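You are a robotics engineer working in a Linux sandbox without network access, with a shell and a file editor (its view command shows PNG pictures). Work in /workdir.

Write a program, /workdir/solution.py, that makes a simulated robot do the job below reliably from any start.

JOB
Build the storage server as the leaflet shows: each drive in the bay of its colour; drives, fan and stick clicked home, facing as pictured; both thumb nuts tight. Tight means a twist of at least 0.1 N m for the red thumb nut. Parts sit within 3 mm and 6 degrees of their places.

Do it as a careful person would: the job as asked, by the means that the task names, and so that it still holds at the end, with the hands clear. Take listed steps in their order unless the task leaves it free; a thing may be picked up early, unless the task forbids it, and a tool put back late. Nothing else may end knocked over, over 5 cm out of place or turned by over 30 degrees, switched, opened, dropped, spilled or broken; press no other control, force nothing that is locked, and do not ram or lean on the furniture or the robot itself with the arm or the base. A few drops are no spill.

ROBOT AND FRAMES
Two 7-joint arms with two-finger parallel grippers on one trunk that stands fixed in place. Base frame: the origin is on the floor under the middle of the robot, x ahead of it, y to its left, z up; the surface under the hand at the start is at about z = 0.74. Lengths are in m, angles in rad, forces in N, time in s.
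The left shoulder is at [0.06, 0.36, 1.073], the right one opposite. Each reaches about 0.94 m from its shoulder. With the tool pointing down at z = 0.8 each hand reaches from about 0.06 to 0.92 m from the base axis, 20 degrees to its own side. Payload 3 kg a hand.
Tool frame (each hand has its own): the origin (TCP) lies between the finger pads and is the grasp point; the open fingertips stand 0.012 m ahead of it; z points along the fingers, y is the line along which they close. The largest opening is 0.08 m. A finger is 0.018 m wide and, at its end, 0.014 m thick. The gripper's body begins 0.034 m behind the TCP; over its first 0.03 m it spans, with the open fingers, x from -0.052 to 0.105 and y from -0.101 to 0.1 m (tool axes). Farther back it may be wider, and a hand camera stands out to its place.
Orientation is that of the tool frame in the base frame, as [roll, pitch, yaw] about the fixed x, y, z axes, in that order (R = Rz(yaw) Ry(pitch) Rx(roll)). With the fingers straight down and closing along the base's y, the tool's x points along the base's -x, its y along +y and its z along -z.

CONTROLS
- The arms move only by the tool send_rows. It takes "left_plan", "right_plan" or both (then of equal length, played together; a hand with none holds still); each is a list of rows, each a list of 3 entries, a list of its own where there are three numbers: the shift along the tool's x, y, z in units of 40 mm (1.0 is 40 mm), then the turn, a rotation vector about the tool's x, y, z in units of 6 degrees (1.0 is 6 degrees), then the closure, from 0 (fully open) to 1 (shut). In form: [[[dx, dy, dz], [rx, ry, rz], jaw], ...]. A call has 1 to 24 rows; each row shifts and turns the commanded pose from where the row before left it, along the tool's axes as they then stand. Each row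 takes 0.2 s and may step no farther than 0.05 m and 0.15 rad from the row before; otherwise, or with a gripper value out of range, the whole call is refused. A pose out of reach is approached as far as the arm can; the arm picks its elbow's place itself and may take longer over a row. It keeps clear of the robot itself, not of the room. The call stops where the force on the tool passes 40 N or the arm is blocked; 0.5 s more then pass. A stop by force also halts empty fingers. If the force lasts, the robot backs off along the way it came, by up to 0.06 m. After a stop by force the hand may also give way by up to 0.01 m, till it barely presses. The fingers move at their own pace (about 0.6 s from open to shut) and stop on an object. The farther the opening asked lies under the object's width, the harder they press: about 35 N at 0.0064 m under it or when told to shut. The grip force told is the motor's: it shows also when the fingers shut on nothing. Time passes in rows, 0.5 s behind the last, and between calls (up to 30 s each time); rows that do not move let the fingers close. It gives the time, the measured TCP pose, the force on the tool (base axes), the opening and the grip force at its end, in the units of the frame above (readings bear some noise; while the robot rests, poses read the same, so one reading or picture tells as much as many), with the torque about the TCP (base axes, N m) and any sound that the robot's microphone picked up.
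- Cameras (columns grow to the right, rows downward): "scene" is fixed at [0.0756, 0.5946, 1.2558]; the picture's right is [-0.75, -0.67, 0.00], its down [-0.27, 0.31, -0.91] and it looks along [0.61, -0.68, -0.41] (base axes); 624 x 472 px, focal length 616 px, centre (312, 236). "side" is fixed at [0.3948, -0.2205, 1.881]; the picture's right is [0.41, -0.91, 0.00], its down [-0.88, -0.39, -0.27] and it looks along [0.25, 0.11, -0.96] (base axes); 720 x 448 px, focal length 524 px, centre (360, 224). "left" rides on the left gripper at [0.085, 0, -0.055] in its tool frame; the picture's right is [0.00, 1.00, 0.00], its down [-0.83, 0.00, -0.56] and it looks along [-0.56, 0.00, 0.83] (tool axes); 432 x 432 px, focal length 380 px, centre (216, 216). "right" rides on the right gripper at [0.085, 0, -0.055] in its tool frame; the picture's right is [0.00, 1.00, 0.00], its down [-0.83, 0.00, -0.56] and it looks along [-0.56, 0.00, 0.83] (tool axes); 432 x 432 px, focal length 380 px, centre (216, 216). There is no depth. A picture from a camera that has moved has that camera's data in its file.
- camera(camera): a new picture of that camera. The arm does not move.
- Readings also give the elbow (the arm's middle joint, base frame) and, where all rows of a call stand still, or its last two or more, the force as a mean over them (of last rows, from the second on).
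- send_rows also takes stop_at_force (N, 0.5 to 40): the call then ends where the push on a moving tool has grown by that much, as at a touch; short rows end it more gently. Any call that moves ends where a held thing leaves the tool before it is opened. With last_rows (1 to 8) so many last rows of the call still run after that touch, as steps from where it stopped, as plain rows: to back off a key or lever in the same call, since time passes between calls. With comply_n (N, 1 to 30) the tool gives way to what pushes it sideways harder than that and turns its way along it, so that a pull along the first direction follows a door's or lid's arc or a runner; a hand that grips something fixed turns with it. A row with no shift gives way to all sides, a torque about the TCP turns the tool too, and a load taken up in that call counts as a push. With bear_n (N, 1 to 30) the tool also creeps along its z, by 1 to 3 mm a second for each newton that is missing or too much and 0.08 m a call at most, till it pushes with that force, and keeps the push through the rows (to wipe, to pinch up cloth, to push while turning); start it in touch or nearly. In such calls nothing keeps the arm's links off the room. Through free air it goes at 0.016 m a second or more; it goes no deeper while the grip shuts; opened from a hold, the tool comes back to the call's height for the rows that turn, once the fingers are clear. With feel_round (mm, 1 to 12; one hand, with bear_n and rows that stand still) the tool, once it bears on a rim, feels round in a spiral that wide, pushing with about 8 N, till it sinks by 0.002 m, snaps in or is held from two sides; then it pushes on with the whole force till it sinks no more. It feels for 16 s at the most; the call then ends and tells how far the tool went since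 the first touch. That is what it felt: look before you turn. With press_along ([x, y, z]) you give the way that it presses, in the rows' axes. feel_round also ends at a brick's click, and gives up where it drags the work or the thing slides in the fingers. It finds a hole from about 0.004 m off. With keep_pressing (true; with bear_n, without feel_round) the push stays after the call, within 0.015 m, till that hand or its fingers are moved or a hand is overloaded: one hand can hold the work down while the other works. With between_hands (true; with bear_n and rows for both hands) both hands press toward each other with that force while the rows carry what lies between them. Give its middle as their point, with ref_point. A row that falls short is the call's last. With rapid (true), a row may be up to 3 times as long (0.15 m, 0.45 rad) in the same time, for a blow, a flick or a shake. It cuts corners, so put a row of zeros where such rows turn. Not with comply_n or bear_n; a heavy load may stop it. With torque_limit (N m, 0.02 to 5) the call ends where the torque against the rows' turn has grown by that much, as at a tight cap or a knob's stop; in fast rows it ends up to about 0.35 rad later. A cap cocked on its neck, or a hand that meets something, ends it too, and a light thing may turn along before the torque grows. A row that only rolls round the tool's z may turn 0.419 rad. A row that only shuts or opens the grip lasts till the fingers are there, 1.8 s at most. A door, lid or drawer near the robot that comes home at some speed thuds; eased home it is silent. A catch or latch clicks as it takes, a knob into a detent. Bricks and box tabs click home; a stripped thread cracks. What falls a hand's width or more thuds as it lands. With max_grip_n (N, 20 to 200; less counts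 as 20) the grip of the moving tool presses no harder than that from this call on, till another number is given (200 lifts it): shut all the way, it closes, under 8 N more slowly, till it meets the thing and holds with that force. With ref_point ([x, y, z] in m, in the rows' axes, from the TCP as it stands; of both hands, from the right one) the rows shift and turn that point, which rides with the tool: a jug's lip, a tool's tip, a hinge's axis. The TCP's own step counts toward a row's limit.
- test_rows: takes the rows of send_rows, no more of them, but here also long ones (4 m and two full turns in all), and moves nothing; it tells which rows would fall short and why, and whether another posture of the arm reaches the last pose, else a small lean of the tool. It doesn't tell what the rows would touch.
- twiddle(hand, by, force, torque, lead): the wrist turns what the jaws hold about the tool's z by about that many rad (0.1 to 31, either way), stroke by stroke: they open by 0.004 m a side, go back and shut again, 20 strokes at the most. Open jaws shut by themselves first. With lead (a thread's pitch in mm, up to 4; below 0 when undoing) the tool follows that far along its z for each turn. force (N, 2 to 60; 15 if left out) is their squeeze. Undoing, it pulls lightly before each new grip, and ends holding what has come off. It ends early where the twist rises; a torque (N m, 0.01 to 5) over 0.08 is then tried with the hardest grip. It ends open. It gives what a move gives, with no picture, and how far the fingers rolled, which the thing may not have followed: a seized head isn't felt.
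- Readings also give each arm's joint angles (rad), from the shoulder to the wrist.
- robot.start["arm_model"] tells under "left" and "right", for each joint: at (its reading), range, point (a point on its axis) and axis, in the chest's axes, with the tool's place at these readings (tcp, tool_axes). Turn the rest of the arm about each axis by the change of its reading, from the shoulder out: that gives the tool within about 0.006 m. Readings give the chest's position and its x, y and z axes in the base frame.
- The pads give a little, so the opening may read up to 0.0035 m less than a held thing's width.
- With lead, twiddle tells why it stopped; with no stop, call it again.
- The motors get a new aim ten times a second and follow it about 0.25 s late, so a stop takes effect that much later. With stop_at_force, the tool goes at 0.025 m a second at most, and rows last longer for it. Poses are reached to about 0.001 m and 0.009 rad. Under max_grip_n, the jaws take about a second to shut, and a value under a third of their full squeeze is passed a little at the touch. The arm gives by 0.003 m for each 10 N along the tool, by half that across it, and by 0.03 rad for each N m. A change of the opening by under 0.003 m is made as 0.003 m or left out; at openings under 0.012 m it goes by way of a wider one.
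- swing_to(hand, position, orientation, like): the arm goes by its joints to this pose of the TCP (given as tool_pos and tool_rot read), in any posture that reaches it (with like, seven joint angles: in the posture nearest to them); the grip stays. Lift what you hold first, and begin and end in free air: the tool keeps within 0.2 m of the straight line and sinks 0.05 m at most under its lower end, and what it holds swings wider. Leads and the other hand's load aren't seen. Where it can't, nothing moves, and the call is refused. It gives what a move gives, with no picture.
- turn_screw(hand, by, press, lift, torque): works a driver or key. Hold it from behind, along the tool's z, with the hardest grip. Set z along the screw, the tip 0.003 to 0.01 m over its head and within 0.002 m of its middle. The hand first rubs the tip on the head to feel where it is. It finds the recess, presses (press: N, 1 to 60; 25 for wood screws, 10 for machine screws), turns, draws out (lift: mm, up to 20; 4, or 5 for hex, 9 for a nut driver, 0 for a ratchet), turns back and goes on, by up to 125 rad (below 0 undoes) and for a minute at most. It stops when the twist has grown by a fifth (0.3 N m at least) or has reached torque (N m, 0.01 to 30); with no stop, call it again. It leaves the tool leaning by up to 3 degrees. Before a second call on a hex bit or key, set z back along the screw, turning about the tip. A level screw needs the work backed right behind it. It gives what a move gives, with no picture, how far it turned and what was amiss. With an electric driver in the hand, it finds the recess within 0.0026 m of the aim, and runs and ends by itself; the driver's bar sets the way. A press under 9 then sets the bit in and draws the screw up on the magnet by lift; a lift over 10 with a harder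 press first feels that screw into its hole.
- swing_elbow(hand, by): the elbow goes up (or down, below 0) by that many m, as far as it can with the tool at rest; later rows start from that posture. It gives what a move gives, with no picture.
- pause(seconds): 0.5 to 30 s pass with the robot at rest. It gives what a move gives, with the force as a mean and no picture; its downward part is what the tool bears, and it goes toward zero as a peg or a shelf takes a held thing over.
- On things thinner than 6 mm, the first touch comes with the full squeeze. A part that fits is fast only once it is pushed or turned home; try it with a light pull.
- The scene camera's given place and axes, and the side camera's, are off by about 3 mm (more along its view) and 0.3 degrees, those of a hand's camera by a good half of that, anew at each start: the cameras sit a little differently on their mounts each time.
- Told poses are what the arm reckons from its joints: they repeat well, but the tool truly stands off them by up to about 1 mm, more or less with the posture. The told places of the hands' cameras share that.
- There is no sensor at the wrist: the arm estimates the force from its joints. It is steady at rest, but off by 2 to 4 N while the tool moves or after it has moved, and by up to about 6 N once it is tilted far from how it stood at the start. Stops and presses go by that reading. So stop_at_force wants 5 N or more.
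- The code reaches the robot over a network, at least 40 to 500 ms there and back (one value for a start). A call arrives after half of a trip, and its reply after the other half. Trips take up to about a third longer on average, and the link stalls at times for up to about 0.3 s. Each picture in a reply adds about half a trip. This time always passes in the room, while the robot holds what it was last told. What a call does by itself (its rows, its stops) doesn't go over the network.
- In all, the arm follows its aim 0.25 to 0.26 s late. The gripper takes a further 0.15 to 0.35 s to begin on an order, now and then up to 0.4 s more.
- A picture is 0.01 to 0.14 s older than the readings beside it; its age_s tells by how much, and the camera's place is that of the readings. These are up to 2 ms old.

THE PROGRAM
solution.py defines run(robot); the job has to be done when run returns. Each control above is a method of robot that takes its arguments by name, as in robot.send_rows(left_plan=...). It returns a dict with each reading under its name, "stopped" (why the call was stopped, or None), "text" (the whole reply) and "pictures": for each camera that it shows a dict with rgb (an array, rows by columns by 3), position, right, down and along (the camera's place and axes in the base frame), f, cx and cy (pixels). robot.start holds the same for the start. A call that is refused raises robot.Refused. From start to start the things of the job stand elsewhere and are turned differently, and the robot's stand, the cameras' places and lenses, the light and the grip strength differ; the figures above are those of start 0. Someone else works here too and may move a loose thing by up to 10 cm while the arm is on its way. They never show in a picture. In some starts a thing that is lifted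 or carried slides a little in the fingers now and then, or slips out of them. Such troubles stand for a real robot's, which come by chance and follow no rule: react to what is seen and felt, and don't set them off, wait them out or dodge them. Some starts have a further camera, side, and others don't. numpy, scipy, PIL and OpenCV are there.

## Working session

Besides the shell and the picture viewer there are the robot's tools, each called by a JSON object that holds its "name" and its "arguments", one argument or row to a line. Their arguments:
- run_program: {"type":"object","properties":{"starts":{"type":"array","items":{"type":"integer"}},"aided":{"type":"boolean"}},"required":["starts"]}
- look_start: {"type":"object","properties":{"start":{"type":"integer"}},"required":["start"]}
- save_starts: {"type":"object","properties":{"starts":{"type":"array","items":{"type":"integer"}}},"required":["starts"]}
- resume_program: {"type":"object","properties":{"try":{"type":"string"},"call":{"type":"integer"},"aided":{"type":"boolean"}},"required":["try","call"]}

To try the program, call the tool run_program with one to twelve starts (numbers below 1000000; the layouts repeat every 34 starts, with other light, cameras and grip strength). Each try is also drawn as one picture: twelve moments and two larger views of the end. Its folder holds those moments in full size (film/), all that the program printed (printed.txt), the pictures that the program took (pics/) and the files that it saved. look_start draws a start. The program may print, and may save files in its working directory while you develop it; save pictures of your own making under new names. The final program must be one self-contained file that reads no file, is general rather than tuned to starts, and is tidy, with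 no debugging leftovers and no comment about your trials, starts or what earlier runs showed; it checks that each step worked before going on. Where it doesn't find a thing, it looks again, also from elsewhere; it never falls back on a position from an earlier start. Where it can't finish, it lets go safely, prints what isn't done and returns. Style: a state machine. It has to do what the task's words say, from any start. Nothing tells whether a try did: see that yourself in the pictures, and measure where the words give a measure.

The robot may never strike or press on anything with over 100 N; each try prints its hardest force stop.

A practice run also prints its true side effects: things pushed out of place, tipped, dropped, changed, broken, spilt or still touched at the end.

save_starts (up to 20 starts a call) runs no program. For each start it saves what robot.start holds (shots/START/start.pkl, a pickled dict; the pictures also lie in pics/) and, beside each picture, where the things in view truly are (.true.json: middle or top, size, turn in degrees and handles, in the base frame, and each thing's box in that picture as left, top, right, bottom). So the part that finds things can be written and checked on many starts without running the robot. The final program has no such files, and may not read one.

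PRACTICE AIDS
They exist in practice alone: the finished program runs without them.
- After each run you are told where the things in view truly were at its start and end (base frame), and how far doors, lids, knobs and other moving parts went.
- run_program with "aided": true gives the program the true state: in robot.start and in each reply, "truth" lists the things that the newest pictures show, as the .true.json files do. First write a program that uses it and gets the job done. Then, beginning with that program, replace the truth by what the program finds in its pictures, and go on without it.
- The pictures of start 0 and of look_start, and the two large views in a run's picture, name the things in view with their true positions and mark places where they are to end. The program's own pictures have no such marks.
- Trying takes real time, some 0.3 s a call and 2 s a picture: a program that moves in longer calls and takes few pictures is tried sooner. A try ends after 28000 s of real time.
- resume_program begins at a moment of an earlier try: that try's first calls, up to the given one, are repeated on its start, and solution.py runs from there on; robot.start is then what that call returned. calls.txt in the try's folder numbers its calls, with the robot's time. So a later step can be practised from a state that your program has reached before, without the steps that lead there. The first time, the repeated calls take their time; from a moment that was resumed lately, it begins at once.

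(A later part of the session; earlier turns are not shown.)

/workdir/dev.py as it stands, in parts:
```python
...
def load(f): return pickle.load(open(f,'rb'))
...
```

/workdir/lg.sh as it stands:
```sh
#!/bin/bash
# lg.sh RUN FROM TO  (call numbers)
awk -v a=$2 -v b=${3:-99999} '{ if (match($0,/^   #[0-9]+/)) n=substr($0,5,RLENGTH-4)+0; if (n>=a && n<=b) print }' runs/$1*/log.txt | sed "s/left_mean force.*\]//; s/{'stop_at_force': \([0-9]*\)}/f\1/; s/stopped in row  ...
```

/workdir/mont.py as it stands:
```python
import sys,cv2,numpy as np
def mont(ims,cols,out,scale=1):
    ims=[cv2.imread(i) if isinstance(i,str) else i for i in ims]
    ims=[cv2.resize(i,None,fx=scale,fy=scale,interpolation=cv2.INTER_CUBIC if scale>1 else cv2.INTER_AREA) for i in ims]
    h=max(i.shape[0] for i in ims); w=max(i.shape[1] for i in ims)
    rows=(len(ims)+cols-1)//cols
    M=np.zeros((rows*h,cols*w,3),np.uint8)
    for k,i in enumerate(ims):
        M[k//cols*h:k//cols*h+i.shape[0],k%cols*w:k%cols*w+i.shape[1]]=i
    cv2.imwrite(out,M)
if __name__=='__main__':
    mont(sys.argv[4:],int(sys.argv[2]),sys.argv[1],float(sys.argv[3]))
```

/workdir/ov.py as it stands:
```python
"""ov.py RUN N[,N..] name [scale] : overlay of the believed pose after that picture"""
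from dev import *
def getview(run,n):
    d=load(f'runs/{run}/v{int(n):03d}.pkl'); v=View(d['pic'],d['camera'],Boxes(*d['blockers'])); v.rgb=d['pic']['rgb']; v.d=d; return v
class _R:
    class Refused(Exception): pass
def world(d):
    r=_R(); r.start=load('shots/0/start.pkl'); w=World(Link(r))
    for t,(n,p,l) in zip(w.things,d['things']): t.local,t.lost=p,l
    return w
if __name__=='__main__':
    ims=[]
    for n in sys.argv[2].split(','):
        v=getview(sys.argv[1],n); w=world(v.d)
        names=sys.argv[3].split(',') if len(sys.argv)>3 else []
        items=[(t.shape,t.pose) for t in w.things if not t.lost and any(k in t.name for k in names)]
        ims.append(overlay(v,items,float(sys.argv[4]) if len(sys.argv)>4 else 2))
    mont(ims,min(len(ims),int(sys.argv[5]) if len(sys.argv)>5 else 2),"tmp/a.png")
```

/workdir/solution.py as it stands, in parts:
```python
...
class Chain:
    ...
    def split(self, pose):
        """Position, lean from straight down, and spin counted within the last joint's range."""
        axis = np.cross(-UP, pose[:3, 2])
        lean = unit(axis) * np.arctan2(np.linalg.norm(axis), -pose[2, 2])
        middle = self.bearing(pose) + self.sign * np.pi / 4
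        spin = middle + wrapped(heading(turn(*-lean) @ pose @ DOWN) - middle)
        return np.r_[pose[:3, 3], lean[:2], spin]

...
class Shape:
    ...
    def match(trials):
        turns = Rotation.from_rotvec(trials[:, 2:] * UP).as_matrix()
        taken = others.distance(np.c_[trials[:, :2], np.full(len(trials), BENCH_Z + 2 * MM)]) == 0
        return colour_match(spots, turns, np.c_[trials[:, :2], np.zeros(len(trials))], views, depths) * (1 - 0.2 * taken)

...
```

{"name": "resume_program", "arguments": {
  "try": "026_start9",
  "call": 201,
  "aided": true
}}

```text
start 9: the program ran to its end; ended at 1041 s after 108 calls; force stops 0; side effects: none; picture: runs/027_start9/film.png
truly, at the start (base frame, m): server chassis middle [0.723, -0.067, 0.812], turned -85.0 degrees; dust filter middle [0.775, 0.195, 0.792], turned -90.0 degrees; clear side panel middle [0.636, -0.37, 0.795], turned -90.0 degrees; clear side panel middle [0.684, -0.37, 0.795], turned -90.0 degrees; server lid middle [0.837, -0.424, 0.754], turned -101.0 degrees; red taped drive middle [0.66, 0.161, 0.794], turned -90.0 degrees; yellow taped drive middle [0.66, 0.255, 0.794], turned -90.0 degrees; green taped drive middle [0.66, 0.114, 0.794], turned -90.0 degrees; blue taped drive middle [0.66, 0.208, 0.794], turned -90.0 degrees; server fan middle [0.844, 0.324, 0.755], turned 48.0 degrees; red thumb nut middle [0.593, 0.005, 0.747], turned -170.0 degrees; red thumb nut middle [0.573, -0.397, 0.747], turned 11.0 degrees; purple boot stick middle [0.76, 0.255, 0.765], turned -90.0 degrees
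truly, at the end (base frame, m): server chassis middle [0.655, -0.079, 0.812], turned -90.0 degrees; dust filter middle [0.669, 0.005, 0.816], turned -90.0 degrees; clear side panel middle [0.614, -0.08, 0.819], turned -90.0 degrees; clear side panel middle [0.722, -0.08, 0.819], turned -90.0 degrees; server lid middle [0.669, -0.08, 0.886], turned -90.0 degrees; red taped drive middle [0.669, -0.031, 0.82], turned -90.0 degrees; yellow taped drive middle [0.669, -0.063, 0.82], turned -90.0 degrees; green taped drive middle [0.669, -0.095, 0.82], turned -90.0 degrees; blue taped drive middle [0.669, -0.127, 0.82], turned -90.0 degrees; server fan middle [0.669, -0.166, 0.808], turned -90.0 degrees; red thumb nut middle [0.93, -0.011, 0.749], turned 155.0 degrees; red thumb nut middle [0.758, -0.227, 0.747], turned -4.0 degrees; purple boot stick middle [0.59, -0.164, 0.789], turned -90.0 degrees
truly, parts that move: shipping carton right flap turns from 0 (shut) to 200 (open) degrees: 150 at the start, 150 to 150 on the way, 150 at the end
```

```bash
cd /workdir; ./lg.sh 027 208 300 200 | grep -v "^ refine\|^ locate side"
```

```text
 #208 t695 r 2 p[684.3 -441.3 100.8] F[0.9 0.2 1.3] gap2.3/44 
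 #209 t698 r 14 p[683.9 -441.8 271.1] F[0.8 0.5 -2.2] gap2.3/44 
PLACE side panel
 #210 t702 r 11 p[722. -153. 271.1] F[-0.2 0.2 -2.2] gap2.3/43 
 gauge side panel 0.76 (722.5,-80.4,176.2 h-90.4 l0.0) d[-0. 0.5 -0. ][-0.1 0. -0.4] 0.0s
 #212 t709 r 13 f8 p[723. -150. 146.7] F[-0.3 1.2 -0.3] gap2.3/44 
 gauge side panel 0.89 (723.2,-77.9,51.1 h-89.8 l0.0) d[0. -0.1 0. ][0.2 0. 0.2] 0.0s
 #214 t716 r 24 f20 p[722.6 -149.3 142.2] F[0.8 -0.7 0.8] gap2.3/44 
 #215 t720 r 15 f20 p[723.3 -149.9 132.1] F[-1. 0.7 0.7] gap2.3/44 
 #216 t723 r 8 f9 p[722.8 -150.7 125. ] F[-1.3 1.9 7.2] gap2.3/44 
 #217 t725 r 2 p[722.8 -150.9 125. ] F[-0.4 1.6 1.7] gap13.4/0 
 #218 t728 r 9 p[721.7 -151.3 183.6] F[0.9 -0.6 -1.1] gap13.4/0 
TAMP side panel
 #219 t729 r 4 p[723.8 -79.8 187.4] F[-0.9 -0.1 -0.6] gap0.0/30 
 #220 t732 r 6 f8 p[721.6 -78.6 148.2] F[-0.4 0.5 0.6] gap0.0/30 
 #221 t735 r 9 f8 p[723.5 -78.4 142.3] F[-0.6 0. 4.4] gap0.0/31 
 #222 t738 r 8 p[723.1 -78.9 184.8] F[0.8 0.7 -1.4] gap0.0/31 
CHECK side panel
CHOOSE 
 plan side panel seat right cost0.06 tool(636.9,-441.9,101.5 h-89.8 l1.3) goal(616.6,-78.9,28.6 h-89.8 l0.2) 0.1s
PICK side panel
 #223 t742 r 14 p[637. -441.8 187. ] F[-0.2 2.1 -0.1] gap23.0/0 
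 #225 t746 r 6 f10 p[636.4 -439.6 139.5] F[0.8 0.5 0.6] gap23.0/0 
 #227 t750 r 6 f10 p[636.3 -440.3 100.8] F[1.3 1.8 2.1] gap23.0/0 
 #228 t752 r 2 p[636.2 -440.1 101. ] F[0.7 2. 2.2] gap2.3/44 
 #229 t755 r 14 p[636.7 -439.8 271.7] F[0.6 0.4 -2.7] gap2.3/44 
PLACE side panel
 #230 t759 r 11 p[617. -150.4 271.6] F[0.2 0.1 -1.3] gap2.3/44 
 gauge side panel 0.84 (616.9,-77.4,176.5 h-90.2 l0.0) d[-0. 0.7 -0. ][0. -0. -0.4] 0.0s
 #232 t766 r 13 f8 p[617.3 -150.9 146.9] F[0.6 0.2 -0.7] gap2.3/44 
 gauge side panel 0.85 (617.1,-79.3,51.2 h-89.8 l0.0) d[0. -0.1 0. ][0. 0. 0.1] 0.0s
 #234 t773 r 24 f20 p[616.8 -149.8 142.4] F[0.8 -1. -0.2] gap2.3/44 
 #235 t777 r 14 f20 p[617.2 -151. 132.2] F[0.4 2.2 -0.5] gap2.3/44 
 #236 t780 r 8 f9 p[616.4 -150.9 125.3] F[-0.4 1.7 6.3] gap2.3/44 
 #237 t782 r 2 p[616.4 -150.9 125.3] F[-0.4 -0.1 0.6] gap13.4/0 
 #238 t785 r 9 p[616. -151.9 183.9] F[-1.2 -0.1 0.1] gap13.4/0 
TAMP side panel
 #239 t787 r 4 p[616. -79.9 186.9] F[0.2 -0.5 1. ] gap0.0/30 
 #240 t790 r 6 f8 p[617.4 -80.7 149.3] F[0.7 0.7 0.7] gap0.0/30 
 #241 t793 r 9 f8 p[616.6 -79.3 142.1] F[0.4 0.4 2.8] gap0.0/31 
 #242 t795 r 8 p[616. -79.6 184.3] F[-1.4 -0.9 -2.1] gap0.0/30 
CHECK side panel
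CHOOSE 
 plan lid seat right cost0.65 tool(837.2,-423.3,22.8 h-100.6 l0.0) goal(669.4,-79.6,133.9 h-89.7 l0.3) 0.4s
PICK lid
 #243 t800 r 15 p[834.8 -424.5 186.7] F[-0.1 0.2 0.6] gap36.0/0 
 locate lid True [0.84] (837.4,-423.9,0.0 h-100.7 l0.0) d[0.6 0.3 -0.8][0. -0. -0.1] 0.2s
 #245 t808 r 13 f10 p[838.6 -423.7 61.8] F[0.9 1.7 -0.6] gap36.0/0 
 locate lid True [0.75] (837.3,-423.1,0.3 h-100.7 l0.1) d[-0.7 -0.3 0.2][0. 0.1 -0. ] 0.2s
 #247 t812 r 6 f10 p[837.3 -422.8 21.5] F[1.3 1.4 1. ] gap36.0/0 
 #248 t813 r 2 p[837.2 -422.8 21.7] F[0.2 1.9 1.9] gap16.0/35 
 #249 t817 r 14 p[837.3 -423.3 197.2] F[-0.6 0.6 -4.2] gap16.0/35 
PLACE lid
 #250 t821 r 14 p[670.3 -79.1 197.3] F[1.2 0.4 -3.9] gap16.0/35 
 gauge lid 0.65 (670.2,-81.0,177.1 h-89.9 l0.0) d[2. 0.1 2. ][-0.2 0.3 -0.2] 0.2s
 #252 t825 r 5 f8 p[669.2 -77.7 169.3] F[0.4 -0.3 -2. ] gap16.0/35 
 gauge lid 0.64 (669.3,-79.5,149.6 h-89.9 l0.0) d[-0.1 -0. -0. ][0.1 0. 0. ] 0.2s
 #254 t829 r 12 f9 p[669.7 -77.9 153.8] F[-0.9 0. 3.3] gap16.0/35 
 #255 t832 r 2 p[669.6 -78. 153.9] F[0.8 0.7 0.1] gap20.0/0 
 #256 t834 r 7 p[669.4 -77.5 183.3] F[0.8 -0.4 -0.2] gap20.0/0 
CHECK lid
CHOOSE 
 plan thumb nut seat right cost0.33 tool(572.7,-396.3,13.2 h-98.1 l0.0) goal(669.9,-196.6,136.3 h-179.7 l0.3) 1.9s
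PICK thumb nut
 #257 t840 r 16 p[574. -397.4 187.7] F[-1.5 1.4 1.1] gap38.0/0 
 locate thumb nut True [0.87] (573.4,-396.5,0.0 h-76.8 l0.0) d[0.3 0.7 0.3][-0. 0. 6.3] 0.1s
 #259 t848 r 16 f10 p[573.6 -396.3 52.9] F[0. 0.9 0.2] gap38.0/0 
 locate thumb nut True [0.84] (573.2,-396.2,0.0 h-78.3 l0.0) d[-0.3 -0.1 0. ][0. -0. -1.4] 0.1s
 #261 t852 r 6 f10 p[573.5 -396. 13.6] F[0.1 -0.8 1.2] gap38.0/0 
 #262 t854 r 2 p[573.3 -395.9 13.1] F[-0.1 -0.5 0.8] gap17.0/31 
 #263 t858 r 14 p[573.8 -397. 188.4] F[-1.6 -0.1 -0.8] gap17.0/31 
PLACE thumb nut
 #264 t863 r 18 p[670.5 -196.3 188.3] F[-0.6 0.1 -0.1] gap17.0/31 
 gauge thumb nut 0.6 (671.3,-196.5,174.2 h-179.5 l0.0) d[-1.2 0.4 -0.9][-0.1 -0.6 -0. ] 0.0s
 #266 t866 r 5 f8 p[668.8 -196.1 163.4] F[0.2 -0.2 0.3] gap17.0/31 
 gauge thumb nut 0.64 (669.8,-196.3,149.6 h-179.4 l0.0) d[0.1 -0. 0.1][0.1 0.1 -0. ] 0.0s
 #268 t870 r 10 f9 p[668.9 -195.4 157.1] F[-1.1 0. 1.4] gap17.0/31 STOP9
SCREW thumb nut
 #269 t890 r twiddle {'by': 31, 'force': 15, 'torque': 0.2, 'lead': 0.8} p[669.3 -195.1 154.1] F[-1.6 0.2 0.9] gap4.3/23 heard: thud | fingers rolled: 1.745 | strokes: 2 | stopped: the grip shut on no
 #270 t893 r 7 p[669.2 -195.1 186.8] F[1. 0. -1.] gap30.2/0 
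CHECK thumb nut
CHOOSE 
 plan thumb nut seat left cost0.75 tool(666.6,359.7,10.8 h95.1 l0.0) goal(667.8,37.9,137.7 h15.5 l0.2) 2.3s
PICK thumb nut
 #271 t899 r 16 p[450. -500.2 380.5] F[1.2 -1.3 -1.2] gap30.2/0 
 #272 t904 l 15 p[666.2 359.3 186.6] F[-1. 1. 0.] gap37.2/0 
 locate thumb nut True [0.82] (666.6,360.2,0.1 h-1.7 l0.0) d[-0. 0.6 2.8][0.1 -0.1 -6.8] 0.0s
 #274 t911 l 16 f10 p[665.7 360.8 53.5] F[-1.5 0.2 -2.3] gap37.2/0 
 locate thumb nut True [0.84] (666.0,359.0,0.1 h-7.2 l0.0) d[-0.5 -1.2 -0. ][0.1 -0. -5.4] 0.1s
 #276 t916 l 12 p[665.3 361.9 187.4] F[0.9 0.5 -1.6] gap37.2/0 
CHOOSE 
 plan thumb nut seat left cost0.41 tool(666.0,359.1,13.6 h67.8 l0.0) goal(667.8,37.9,137.7 h30.5 l0.2) 2.3s
PICK thumb nut
 #277 t920 l 4 p[666.4 358.2 187. ] F[-0.6 1.1 -1.6] gap37.2/0 
 locate thumb nut True [0.84] (666.9,360.1,0.1 h-1.1 l0.0) d[0.8 1.1 -0. ][0. 0. 6.1] 0.0s
 #279 t928 l 16 f10 p[665.6 360.8 53.5] F[-1.5 -0.1 -0.4] gap37.2/0 
 locate thumb nut True [0.84] (665.7,359.4,0.0 h-1.0 l0.0) d[-1.2 -0.7 -0. ][0.1 0. 0.1] 0.1s
 #281 t932 l 6 f10 p[665.7 360.3 13.7] F[1. 1.1 -0.8] gap37.2/0 
 #282 t934 l 2 p[665.5 360.2 13.7] F[0.8 1.2 -1. ] gap17.3/31 
 #283 t938 l 14 p[666.3 360. 188.2] F[-1.2 0.8 -2.9] gap17.3/31 
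PLACE thumb nut
 #284 t941 l 12 p[666.8 38.1 188. ] F[0.5 0.8 -0.8] gap17.3/32 
 gauge thumb nut 0.54 (666.9,36.6,173.8 h30.1 l0.4) d[-0.2 -0.8 -0.7][0.6 -0.1 0. ] 0.0s
 #286 t944 l 4 f8 p[669.4 39. 163.7] F[-1. 0.2 -0.5] gap17.2/31 
 gauge thumb nut 0.54 (669.4,37.0,149.5 h30.1 l0.0) d[-0.1 -0.1 -0.2][-0.1 0.1 -0. ] 0.0s
 #288 t948 l 11 f9 p[668.4 38.1 157.7] F[-1.7 0.8 -2. ] gap17.2/31 STOP10
SCREW thumb nut
 #289 t970 l twiddle {'by': 31, 'force': 15, 'torque': 0.2, 'lead': 0.8} p[668. 38.1 155.3] F[-0.2 0.1 0. ] gap4.3/19 heard: thud | fingers rolled: 2.967 | strokes: 2 | stopped: the grip shut on nothi
 #290 t973 l 7 p[668.1 37.9 187.3] F[-1.4 1.1 -2. ] gap30.3/0 
CHECK thumb nut
CHOOSE 
 plan boot stick seat left cost1.29 tool(762.6,253.9,39.5 h-3.9 l33.7) goal(588.7,-164.8,28.7 h-90.3 l0.1) 0.1s
PICK boot stick
 #291 t979 l 24 p[755.4 238.6 189.2] F[-0.5 -1.9 -1.7] gap38.4/0 
 #292 t980 l 2 p[762.3 254.7 189.7] F[-0.4 -2.7 -2.7] gap38.4/0 
 locate boot stick True [0.68] (760.4,253.6,4.0 h-90.6 l0.3) d[0.8 -2.7 -0.4][-0.6 -0.1 3.1] 0.1s
 #294 t987 l 13 f10 p[760.5 254.8 79.5] F[-1. -2.1 0.2] gap38.4/0 
 locate boot stick True [0.66] (760.6,253.7,4.0 h-90.2 l1.0) d[-0.1 0.2 0. ][0.9 -0.2 0.3] 0.1s
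 #296 t991 l 6 f10 p[760. 254.4 39.2] F[-1. -2.6 -1.6] gap38.4/0 
 #297 t993 l 2 p[759.6 254.2 39.2] F[-1. -2.1 -1.5] gap17.9/34 
 #298 t997 l 14 p[759.8 254.9 209.9] F[-2.5 -3. -2.1] gap17.9/34 
PLACE boot stick
 #299 t1001 l 17 p[587. -164.3 210.3] F[-0.4 -1.6 -1.9] gap17.9/34 
 gauge boot stick 0.69 (585.7,-165.4,173.3 h-90.6 l0.0) d[0. -1.2 -2. ][-0.3 -0. -0.1] 0.1s
```

```bash
cd /workdir; grep "twiddle" runs/027_start9/log.txt | cut -c80-; ./lg.sh 027 300 320 220;  python - <<'E'
from dev import *
for n in (265,267,285,287):
    d=load(f'runs/027_start9/v{n}.pkl')
    print(n,(d['tool'][:3,3]*1000).round(1),[(t['name'][:10],t['centre'],t.get('tilt'),t['size']) for t in d['truth'] if 'nut' in t['name'] or 'lid' in t['name']])
E
python ov.py 027_start9 265,267,285,287 nut,chassis 2 2
```

```text
69.3 -195.1  154.1] F[-1.6  0.2  0.9] gap4.3/23 heard: thud | fingers rolled: 1.745 | strokes: 2 | stopped: the grip shut on nothing
8.   38.1 155.3] F[-0.2  0.1  0. ] gap4.3/19 heard: thud | fingers rolled: 2.967 | strokes: 2 | stopped: the grip shut on nothing
 gauge boot stick 0.69 (585.7,-165.4,173.3 h-90.6 l0.0) d[0. -1.2 -2. ][-0.3 -0. -0.1] 0.1s
 refine chassis 0.8 (669.0,-81.0,0.0 h-90.3 l0.1) d[0.7 0.8 -0.7][-0. -0. 0.] 0.0s
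 #301 t1009 l 13 f8 p[590.2 -164.9 79. ] F[-0.6 -3.9 -0.6] gap17.9/34 
 gauge boot stick 0.0 (590.6,-165.4,43.8 h-90.0 l0.0) d[-0. 1.2 2. ][0.3 0. 0.1] 0.0s
 refine chassis 0.0 (669.0,-81.0,0.3 h-90.3 l0.1) d[0. 0. 0.3][0. 0. 0.] 0.0s
 #303 t1013 l 12 f9 p[589.6 -164.9 68.8] F[-0.4 -2.6 -1.1] gap17.9/34 STOP11
 #304 t1020 l 2 {'bear_n': 12, 'feel_round': 4, 'press_along': [-0.5446737109288252, 0.00034162026238276823, 0.8386479785455988]} p[587.6 -164.6 68. ] F[-1.9 -1.5 -1.1] gap17.9/34 the left tool went since the first touch
 #305 t1026 l 23 f34 p[588.6 -165.3 63. ] F[-12.4 9.5 25. ] gap17.9/34 heard: snap
 #306 t1028 l 2 p[588.8 -165.4 63. ] F[-3. -1.6 -1.6] gap22.0/0 
 #307 t1032 l 12 p[589.9 -164.8 175.2] F[-1.3 -2.4 -1.2] gap22.0/0 
CHECK boot stick
CHOOSE 
FINISH boot stick
 #308 t1038 l 24 p[500. 260.8 309.8] F[-0.4 -1.7 0.4] gap22.0/0 
 #309 t1041 l 13 p[449.5 500.8 377.4] F[-2. 0.5 -1.4] gap22.0/0 
END done=12 real 360s cpu 14s sim 1041s
265 [ 670.1 -196.3  928.6] [('server lid', [0.67, -0.08, 0.886], 0, [0.258, 0.116, 0.028]), ('red thumb ', [0.666, 0.361, 0.747], 0, [0.018, 0.018, 0.015]), ('red thumb ', [0.669, -0.196, 0.923], 0, [0.018, 0.018, 0.015])]
267 [ 668.5 -195.9  904. ] [('server lid', [0.67, -0.08, 0.886], 0, [0.258, 0.116, 0.028]), ('red thumb ', [0.666, 0.361, 0.747], 0, [0.018, 0.018, 0.015]), ('red thumb ', [0.668, -0.196, 0.898], 1, [0.018, 0.018, 0.015])]
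285 [666.6  37.2 928. ] [('server lid', [0.669, -0.08, 0.886], 0, [0.258, 0.116, 0.028]), ('red thumb ', [0.667, 0.039, 0.922], 1, [0.018, 0.018, 0.015]), ('red thumb ', [0.758, -0.227, 0.747], 0, [0.018, 0.018, 0.015])]
287 [669.1  38.1 903.9] [('server lid', [0.669, -0.08, 0.886], 0, [0.258, 0.116, 0.028]), ('red thumb ', [0.669, 0.04, 0.898], 1, [0.018, 0.018, 0.015]), ('red thumb ', [0.758, -0.227, 0.747], 0, [0.018, 0.018, 0.015])]
```

View /workdir/tmp/a.png

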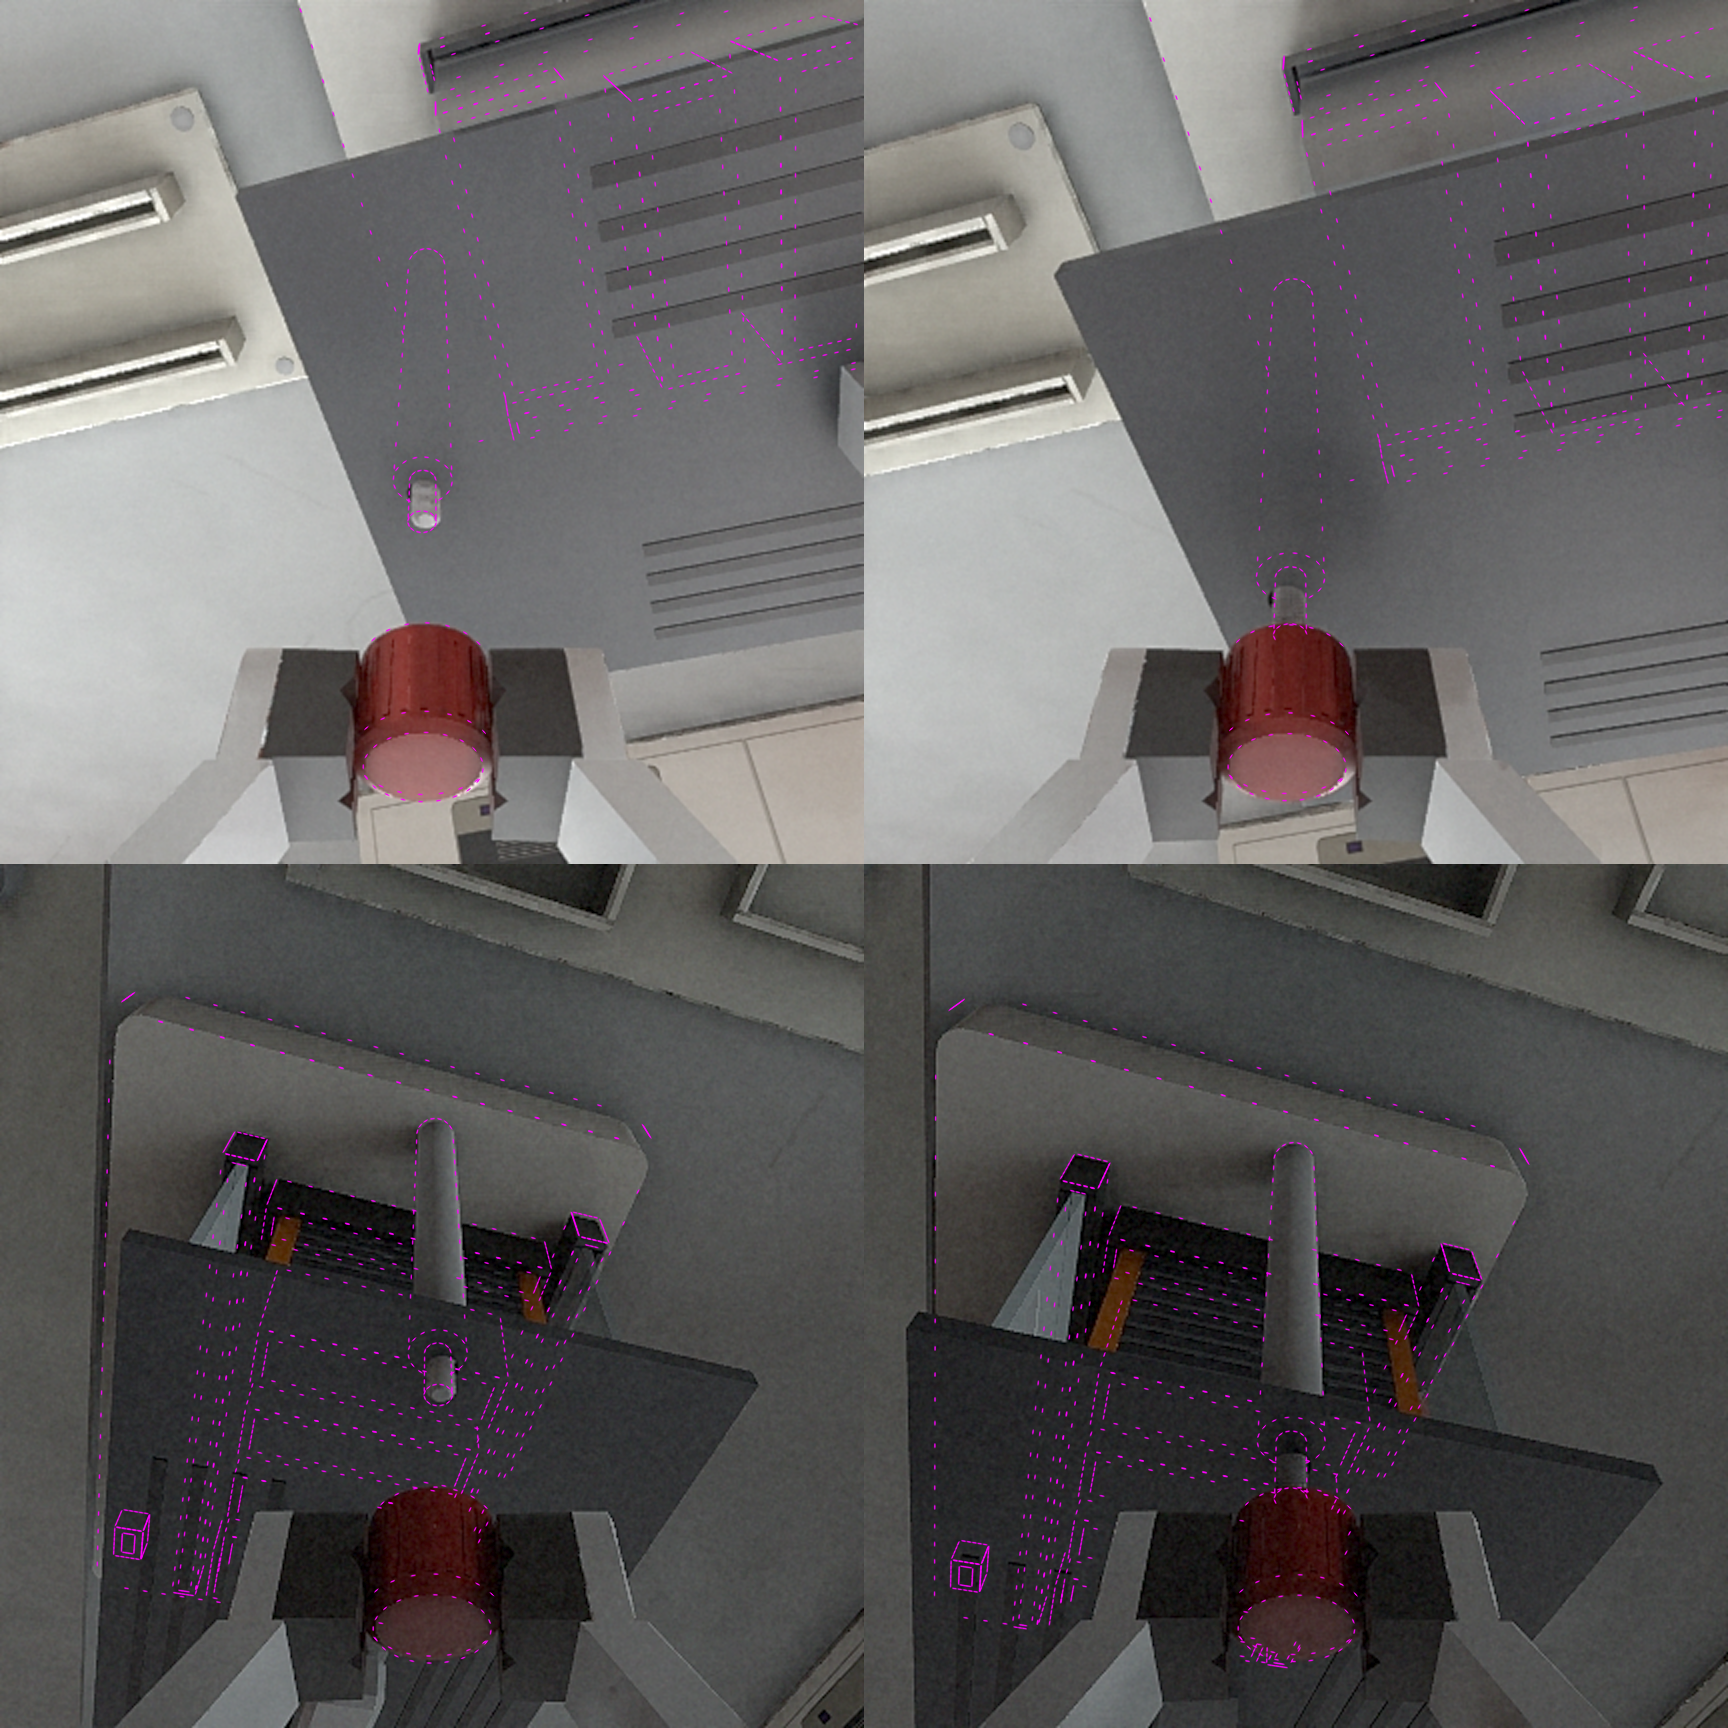

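```bash
cd /workdir; cat > tmp/x.py <<'E'
import numpy as np,re
def run(robot):
    f=open('log.txt','w')
    def c(n,**k):
        r=getattr(robot,n)(**k)
        extra=' | '.join(l for l in r['text'].split('\n') if l.strip() and 'stops so far' not in l and not re.match(r'(t|left_[\w ]+|right_[\w ]+|chest \w+|truth|\w+ joints allow.*?):',l))
        print(n,{a:b for a,b in k.items() if 'plan' not in a},'t',r['t'],r['right_tool_pos'],r['right_force'],r['right_moment'],r['right_finger_gap'],'j7',r['right_joint angles'][6],extra,[(t['centre'],t['yaw'],t['tilt']) for t in r.get('truth',[]) if 'nut' in t['name'] or 'lid' in t['name']] if n=='camera' else '',file=f,flush=True)
        return r
    J=1-9.6/80
    z=[[0,0,0],[0,0,0],J]
    c('camera',camera='right')
    c('send_rows',right_plan=[z,z],bear_n=8,feel_round=4)
    c('camera',camera='right')
    for k in range(3):
        c('send_rows',right_plan=[[[0,0,0],[0,0,2.0],J]]*4,bear_n=6)
    c('camera',camera='right')
    for k in range(4):
        r=c('twiddle',hand='right',by=20,force=15,torque=0.2,lead=0.8)
        c('camera',camera='right')
        if 'stopped:' in r['text']: break
E
cp tmp/x.py solution.py
```

```text
(no output)
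```

{"name": "resume_program", "arguments": {
  "try": "027_start9",
  "call": 268,
  "aided": true
}}

```text
start 9: the program crashed; ended at 871 s after 1 calls; force stops 0; side effects: wnas nut1 is still touched; picture: runs/028_start9/film.png
truly, at the start (base frame, m): server chassis middle [0.723, -0.067, 0.812], turned -85.0 degrees; dust filter middle [0.775, 0.195, 0.792], turned -90.0 degrees; clear side panel middle [0.636, -0.37, 0.795], turned -90.0 degrees; clear side panel middle [0.684, -0.37, 0.795], turned -90.0 degrees; server lid middle [0.837, -0.424, 0.754], turned -101.0 degrees; red taped drive middle [0.66, 0.161, 0.794], turned -90.0 degrees; yellow taped drive middle [0.66, 0.255, 0.794], turned -90.0 degrees; green taped drive middle [0.66, 0.114, 0.794], turned -90.0 degrees; blue taped drive middle [0.66, 0.208, 0.794], turned -90.0 degrees; server fan middle [0.844, 0.324, 0.755], turned 48.0 degrees; red thumb nut middle [0.593, 0.005, 0.747], turned -170.0 degrees; red thumb nut middle [0.573, -0.397, 0.747], turned 11.0 degrees; purple boot stick middle [0.76, 0.255, 0.765], turned -90.0 degrees
truly, at the end (base frame, m): server chassis middle [0.656, -0.079, 0.812], turned -90.0 degrees; dust filter middle [0.67, 0.006, 0.816], turned -90.0 degrees; clear side panel middle [0.615, -0.08, 0.819], turned -90.0 degrees; clear side panel middle [0.722, -0.079, 0.819], turned -90.0 degrees; server lid middle [0.67, -0.08, 0.886], turned -90.0 degrees; red taped drive middle [0.669, -0.031, 0.82], turned -89.0 degrees; yellow taped drive middle [0.669, -0.063, 0.82], turned -90.0 degrees; green taped drive middle [0.67, -0.095, 0.82], turned -89.0 degrees; blue taped drive middle [0.67, -0.127, 0.82], turned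 -90.0 degrees; server fan middle [0.67, -0.166, 0.808], turned -90.0 degrees; red thumb nut middle [0.666, 0.361, 0.747], turned -75.0 degrees; red thumb nut middle [0.668, -0.195, 0.891], turned -91.0 degrees; purple boot stick middle [0.76, 0.255, 0.765], turned -90.0 degrees; leaflet middle [1.053, -0.099, 0.873], turned -86.0 degrees
truly, parts that move: shipping carton right flap turns from 0 (shut) to 200 (open) degrees: 150 at the start, 150 to 150 on the way, 150 at the end
Traceback (most recent call last):
  File "solution.py", line 11, in run
    c('camera',camera='right')
    ~^^^^^^^^^^^^^^^^^^^^^^^^^
  File "solution.py", line 7, in c
    print(n,{a:b for a,b in k.items() if 'plan' not in a},'t',r['t'],r['right_tool_pos'],r['right_force'],r['right_moment'],r['right_finger_gap'],'j7',r['right_joint angles'][6],extra,[(t['centre'],t['yaw'],t['tilt']) for t in r.get('truth',[]) if 'nut' in t['name'] or 'lid' in t['name']] if n=='camera' else '',file=f,flush=True)
                                                              ~^^^^^
KeyError: 't'
```

```bash
cd /workdir; cat runs/028*/log.txt
```

```text
(no output)
```

```bash
cd /workdir; python - <<'E'
s=open('tmp/x.py').read()
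s=s.replace("r=getattr(robot,n)(**k)\n","r=getattr(robot,n)(**k); R.update(r); r=R\n").replace("    f=open","    R=dict(robot.start)\n    f=open")
open('tmp/x.py','w').write(s); open('solution.py','w').write(s)
E
```

```text
(no output)
```

{"name": "resume_program", "arguments": {
  "try": "027_start9",
  "call": 268,
  "aided": true
}}

```text
start 9: the program ran to its end; ended at 1095 s after 15 calls; force stops 0; side effects: none; picture: runs/029_start9/film.png
truly, at the start (base frame, m): server chassis middle [0.723, -0.067, 0.812], turned -85.0 degrees; dust filter middle [0.775, 0.195, 0.792], turned -90.0 degrees; clear side panel middle [0.636, -0.37, 0.795], turned -90.0 degrees; clear side panel middle [0.684, -0.37, 0.795], turned -90.0 degrees; server lid middle [0.837, -0.424, 0.754], turned -101.0 degrees; red taped drive middle [0.66, 0.161, 0.794], turned -90.0 degrees; yellow taped drive middle [0.66, 0.255, 0.794], turned -90.0 degrees; green taped drive middle [0.66, 0.114, 0.794], turned -90.0 degrees; blue taped drive middle [0.66, 0.208, 0.794], turned -90.0 degrees; server fan middle [0.844, 0.324, 0.755], turned 48.0 degrees; red thumb nut middle [0.593, 0.005, 0.747], turned -170.0 degrees; red thumb nut middle [0.573, -0.397, 0.747], turned 11.0 degrees; purple boot stick middle [0.76, 0.255, 0.765], turned -90.0 degrees
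truly, at the end (base frame, m): server chassis middle [0.656, -0.08, 0.812], turned -90.0 degrees; dust filter middle [0.67, 0.004, 0.816], turned -90.0 degrees; clear side panel middle [0.615, -0.081, 0.819], turned -90.0 degrees; clear side panel middle [0.721, -0.08, 0.819], turned -90.0 degrees; server lid middle [0.669, -0.079, 0.886], turned -90.0 degrees; red taped drive middle [0.669, -0.032, 0.82], turned -89.0 degrees; yellow taped drive middle [0.669, -0.064, 0.82], turned -90.0 degrees; green taped drive middle [0.67, -0.096, 0.82], turned -89.0 degrees; blue taped drive middle [0.67, -0.128, 0.82], turned -90.0 degrees; server fan middle [0.67, -0.167, 0.808], turned -90.0 degrees; red thumb nut middle [0.666, 0.361, 0.747], turned -75.0 degrees; red thumb nut middle [0.67, -0.197, 0.883], turned -107.0 degrees; purple boot stick middle [0.76, 0.255, 0.765], turned -90.0 degrees; leaflet middle [1.053, -0.099, 0.873], turned -86.0 degrees
```

```bash
cd /workdir; cut -c1-600 runs/029*/log.txt
```

```text
camera {'camera': 'right'} t 869.6 [0.6689, -0.1955, 0.897] [-1.1, 0.0, 1.4] [0.01, -0.05, 0.08] 0.017 j7 0.272 taken [([0.67, -0.08, 0.886], -90.0, 0), ([0.666, 0.361, 0.747], -75.0, 0), ([0.668, -0.195, 0.891], -91.0, 1)]
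send_rows {'bear_n': 8, 'feel_round': 4} t 879.2 [0.6716, -0.1965, 0.8936] [-2.6, 0.9, 1.6] [-0.35, 0.01, -0.03] 0.017 j7 0.274 the right tool went since the first touch: [0.0023, -0.0009, -0.0033] | stopped in row 2 (right hand): it sank and bears again, or is held from two sides; the commanded pose is now the measured one 
camera {'camera': 'right'} t 879.2 [0.6716, -0.1965, 0.8936] [-2.6, 0.9, 1.6] [-0.35, 0.01, -0.03] 0.017 j7 0.274 taken [([0.67, -0.08, 0.886], -90.0, 0), ([0.666, 0.361, 0.747], -75.0, 0), ([0.67, -0.196, 0.888], -90.0, 0)]
send_rows {'bear_n': 6} t 881.9 [0.6706, -0.1972, 0.8933] [-5.3, -1.8, 4.4] [-0.07, 0.06, 0.06] 0.017 j7 1.051  
send_rows {'bear_n': 6} t 883.8 [0.6696, -0.1973, 0.8932] [-8.7, -2.7, 5.1] [0.02, 0.19, -0.02] 0.017 j7 1.817  
send_rows {'bear_n': 6} t 885.5 [0.6699, -0.1974, 0.8933] [-6.9, -1.1, 0.9] [-0.07, 0.14, -0.02] 0.017 j7 2.091 right hand out of reach, approached as far as the arm can: row 3 (row 3: joint 7 at its end (1 is at the shoulder); short by 0.0 m and 0.07 rad) 
camera {'camera': 'right'} t 885.5 [0.6699, -0.1974, 0.8933] [-6.9, -1.1, 0.9] [-0.07, 0.14, -0.02] 0.017 j7 2.091 taken [([0.67, -0.081, 0.886], -90.0, 0), ([0.666, 0.361, 0.747], -75.0, 0), ([0.671, -0.197, 0.888], 141.0, 0)]
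twiddle {'hand': 'right', 'by': 20, 'force': 15, 'torque': 0.2, 'lead': 0.8} t 946.6 [0.6707, -0.1969, 0.8908] [-1.3, 0.7, -0.5] [-0.16, -0.08, -0.01] 0.0282 j7 2.068 fingers rolled: 15.359 | strokes: 6 
camera {'camera': 'right'} t 946.6 [0.6707, -0.1969, 0.8908] [-1.3, 0.7, -0.5] [-0.16, -0.08, -0.01] 0.0282 j7 2.068 taken [([0.67, -0.081, 0.886], -90.0, 0), ([0.666, 0.361, 0.747], -75.0, 0), ([0.671, -0.197, 0.886], -19.0, 0)]
twiddle {'hand': 'right', 'by': 20, 'force': 15, 'torque': 0.2, 'lead': 0.8} t 1009.8 [0.67, -0.1973, 0.8887] [1.1, 0.9, 0.2] [-0.09, 0.24, 0.04] 0.0282 j7 2.077 fingers rolled: 15.533 | strokes: 6 
camera {'camera': 'right'} t 1009.8 [0.67, -0.1973, 0.8887] [1.1, 0.9, 0.2] [-0.09, 0.24, 0.04] 0.0282 j7 2.077 taken [([0.669, -0.081, 0.886], -90.0, 0), ([0.666, 0.361, 0.747], -75.0, 0), ([0.67, -0.197, 0.884], 171.0, 0)]
twiddle {'hand': 'right', 'by': 20, 'force': 15, 'torque': 0.2, 'lead': 0.8} t 1065.3 [0.6699, -0.1972, 0.8892] [0.2, 0.5, 0.0] [-0.05, 0.05, 0.03] 0.0282 j7 -0.115 fingers rolled: 5.603 | strokes: 7 | stopped: the twist at the wrist rose to the torque asked for 
camera {'camera': 'right'} t 1065.3 [0.6699, -0.1972, 0.8892] [0.2, 0.5, 0.0] [-0.05, 0.05, 0.03] 0.0282 j7 -0.115 taken [([0.669, -0.079, 0.886], -90.0, 0), ([0.666, 0.361, 0.747], -75.0, 0), ([0.67, -0.197, 0.883], -109.0, 0)]
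twiddle {'hand': 'right', 'by': 20, 'force': 15, 'torque': 0.2, 'lead': 0.8} t 1093.9 [0.6701, -0.197, 0.8897] [-0.5, -0.3, -1.9] [-0.05, 0.12, -0.05] 0.0279 j7 -0.311 fingers rolled: 2.967 | strokes: 4 | stopped: the twist at the wrist rose to the torque asked for 
camera {'camera': 'right'} t 1093.9 [0.6701, -0.197, 0.8897] [-0.5, -0.3, -1.9] [-0.05, 0.12, -0.05] 0.0279 j7 -0.311 taken [([0.669, -0.079, 0.886], -90.0, 0), ([0.666, 0.361, 0.747], -75.0, 0), ([0.67, -0.197, 0.883], -107.0, 0)]
```

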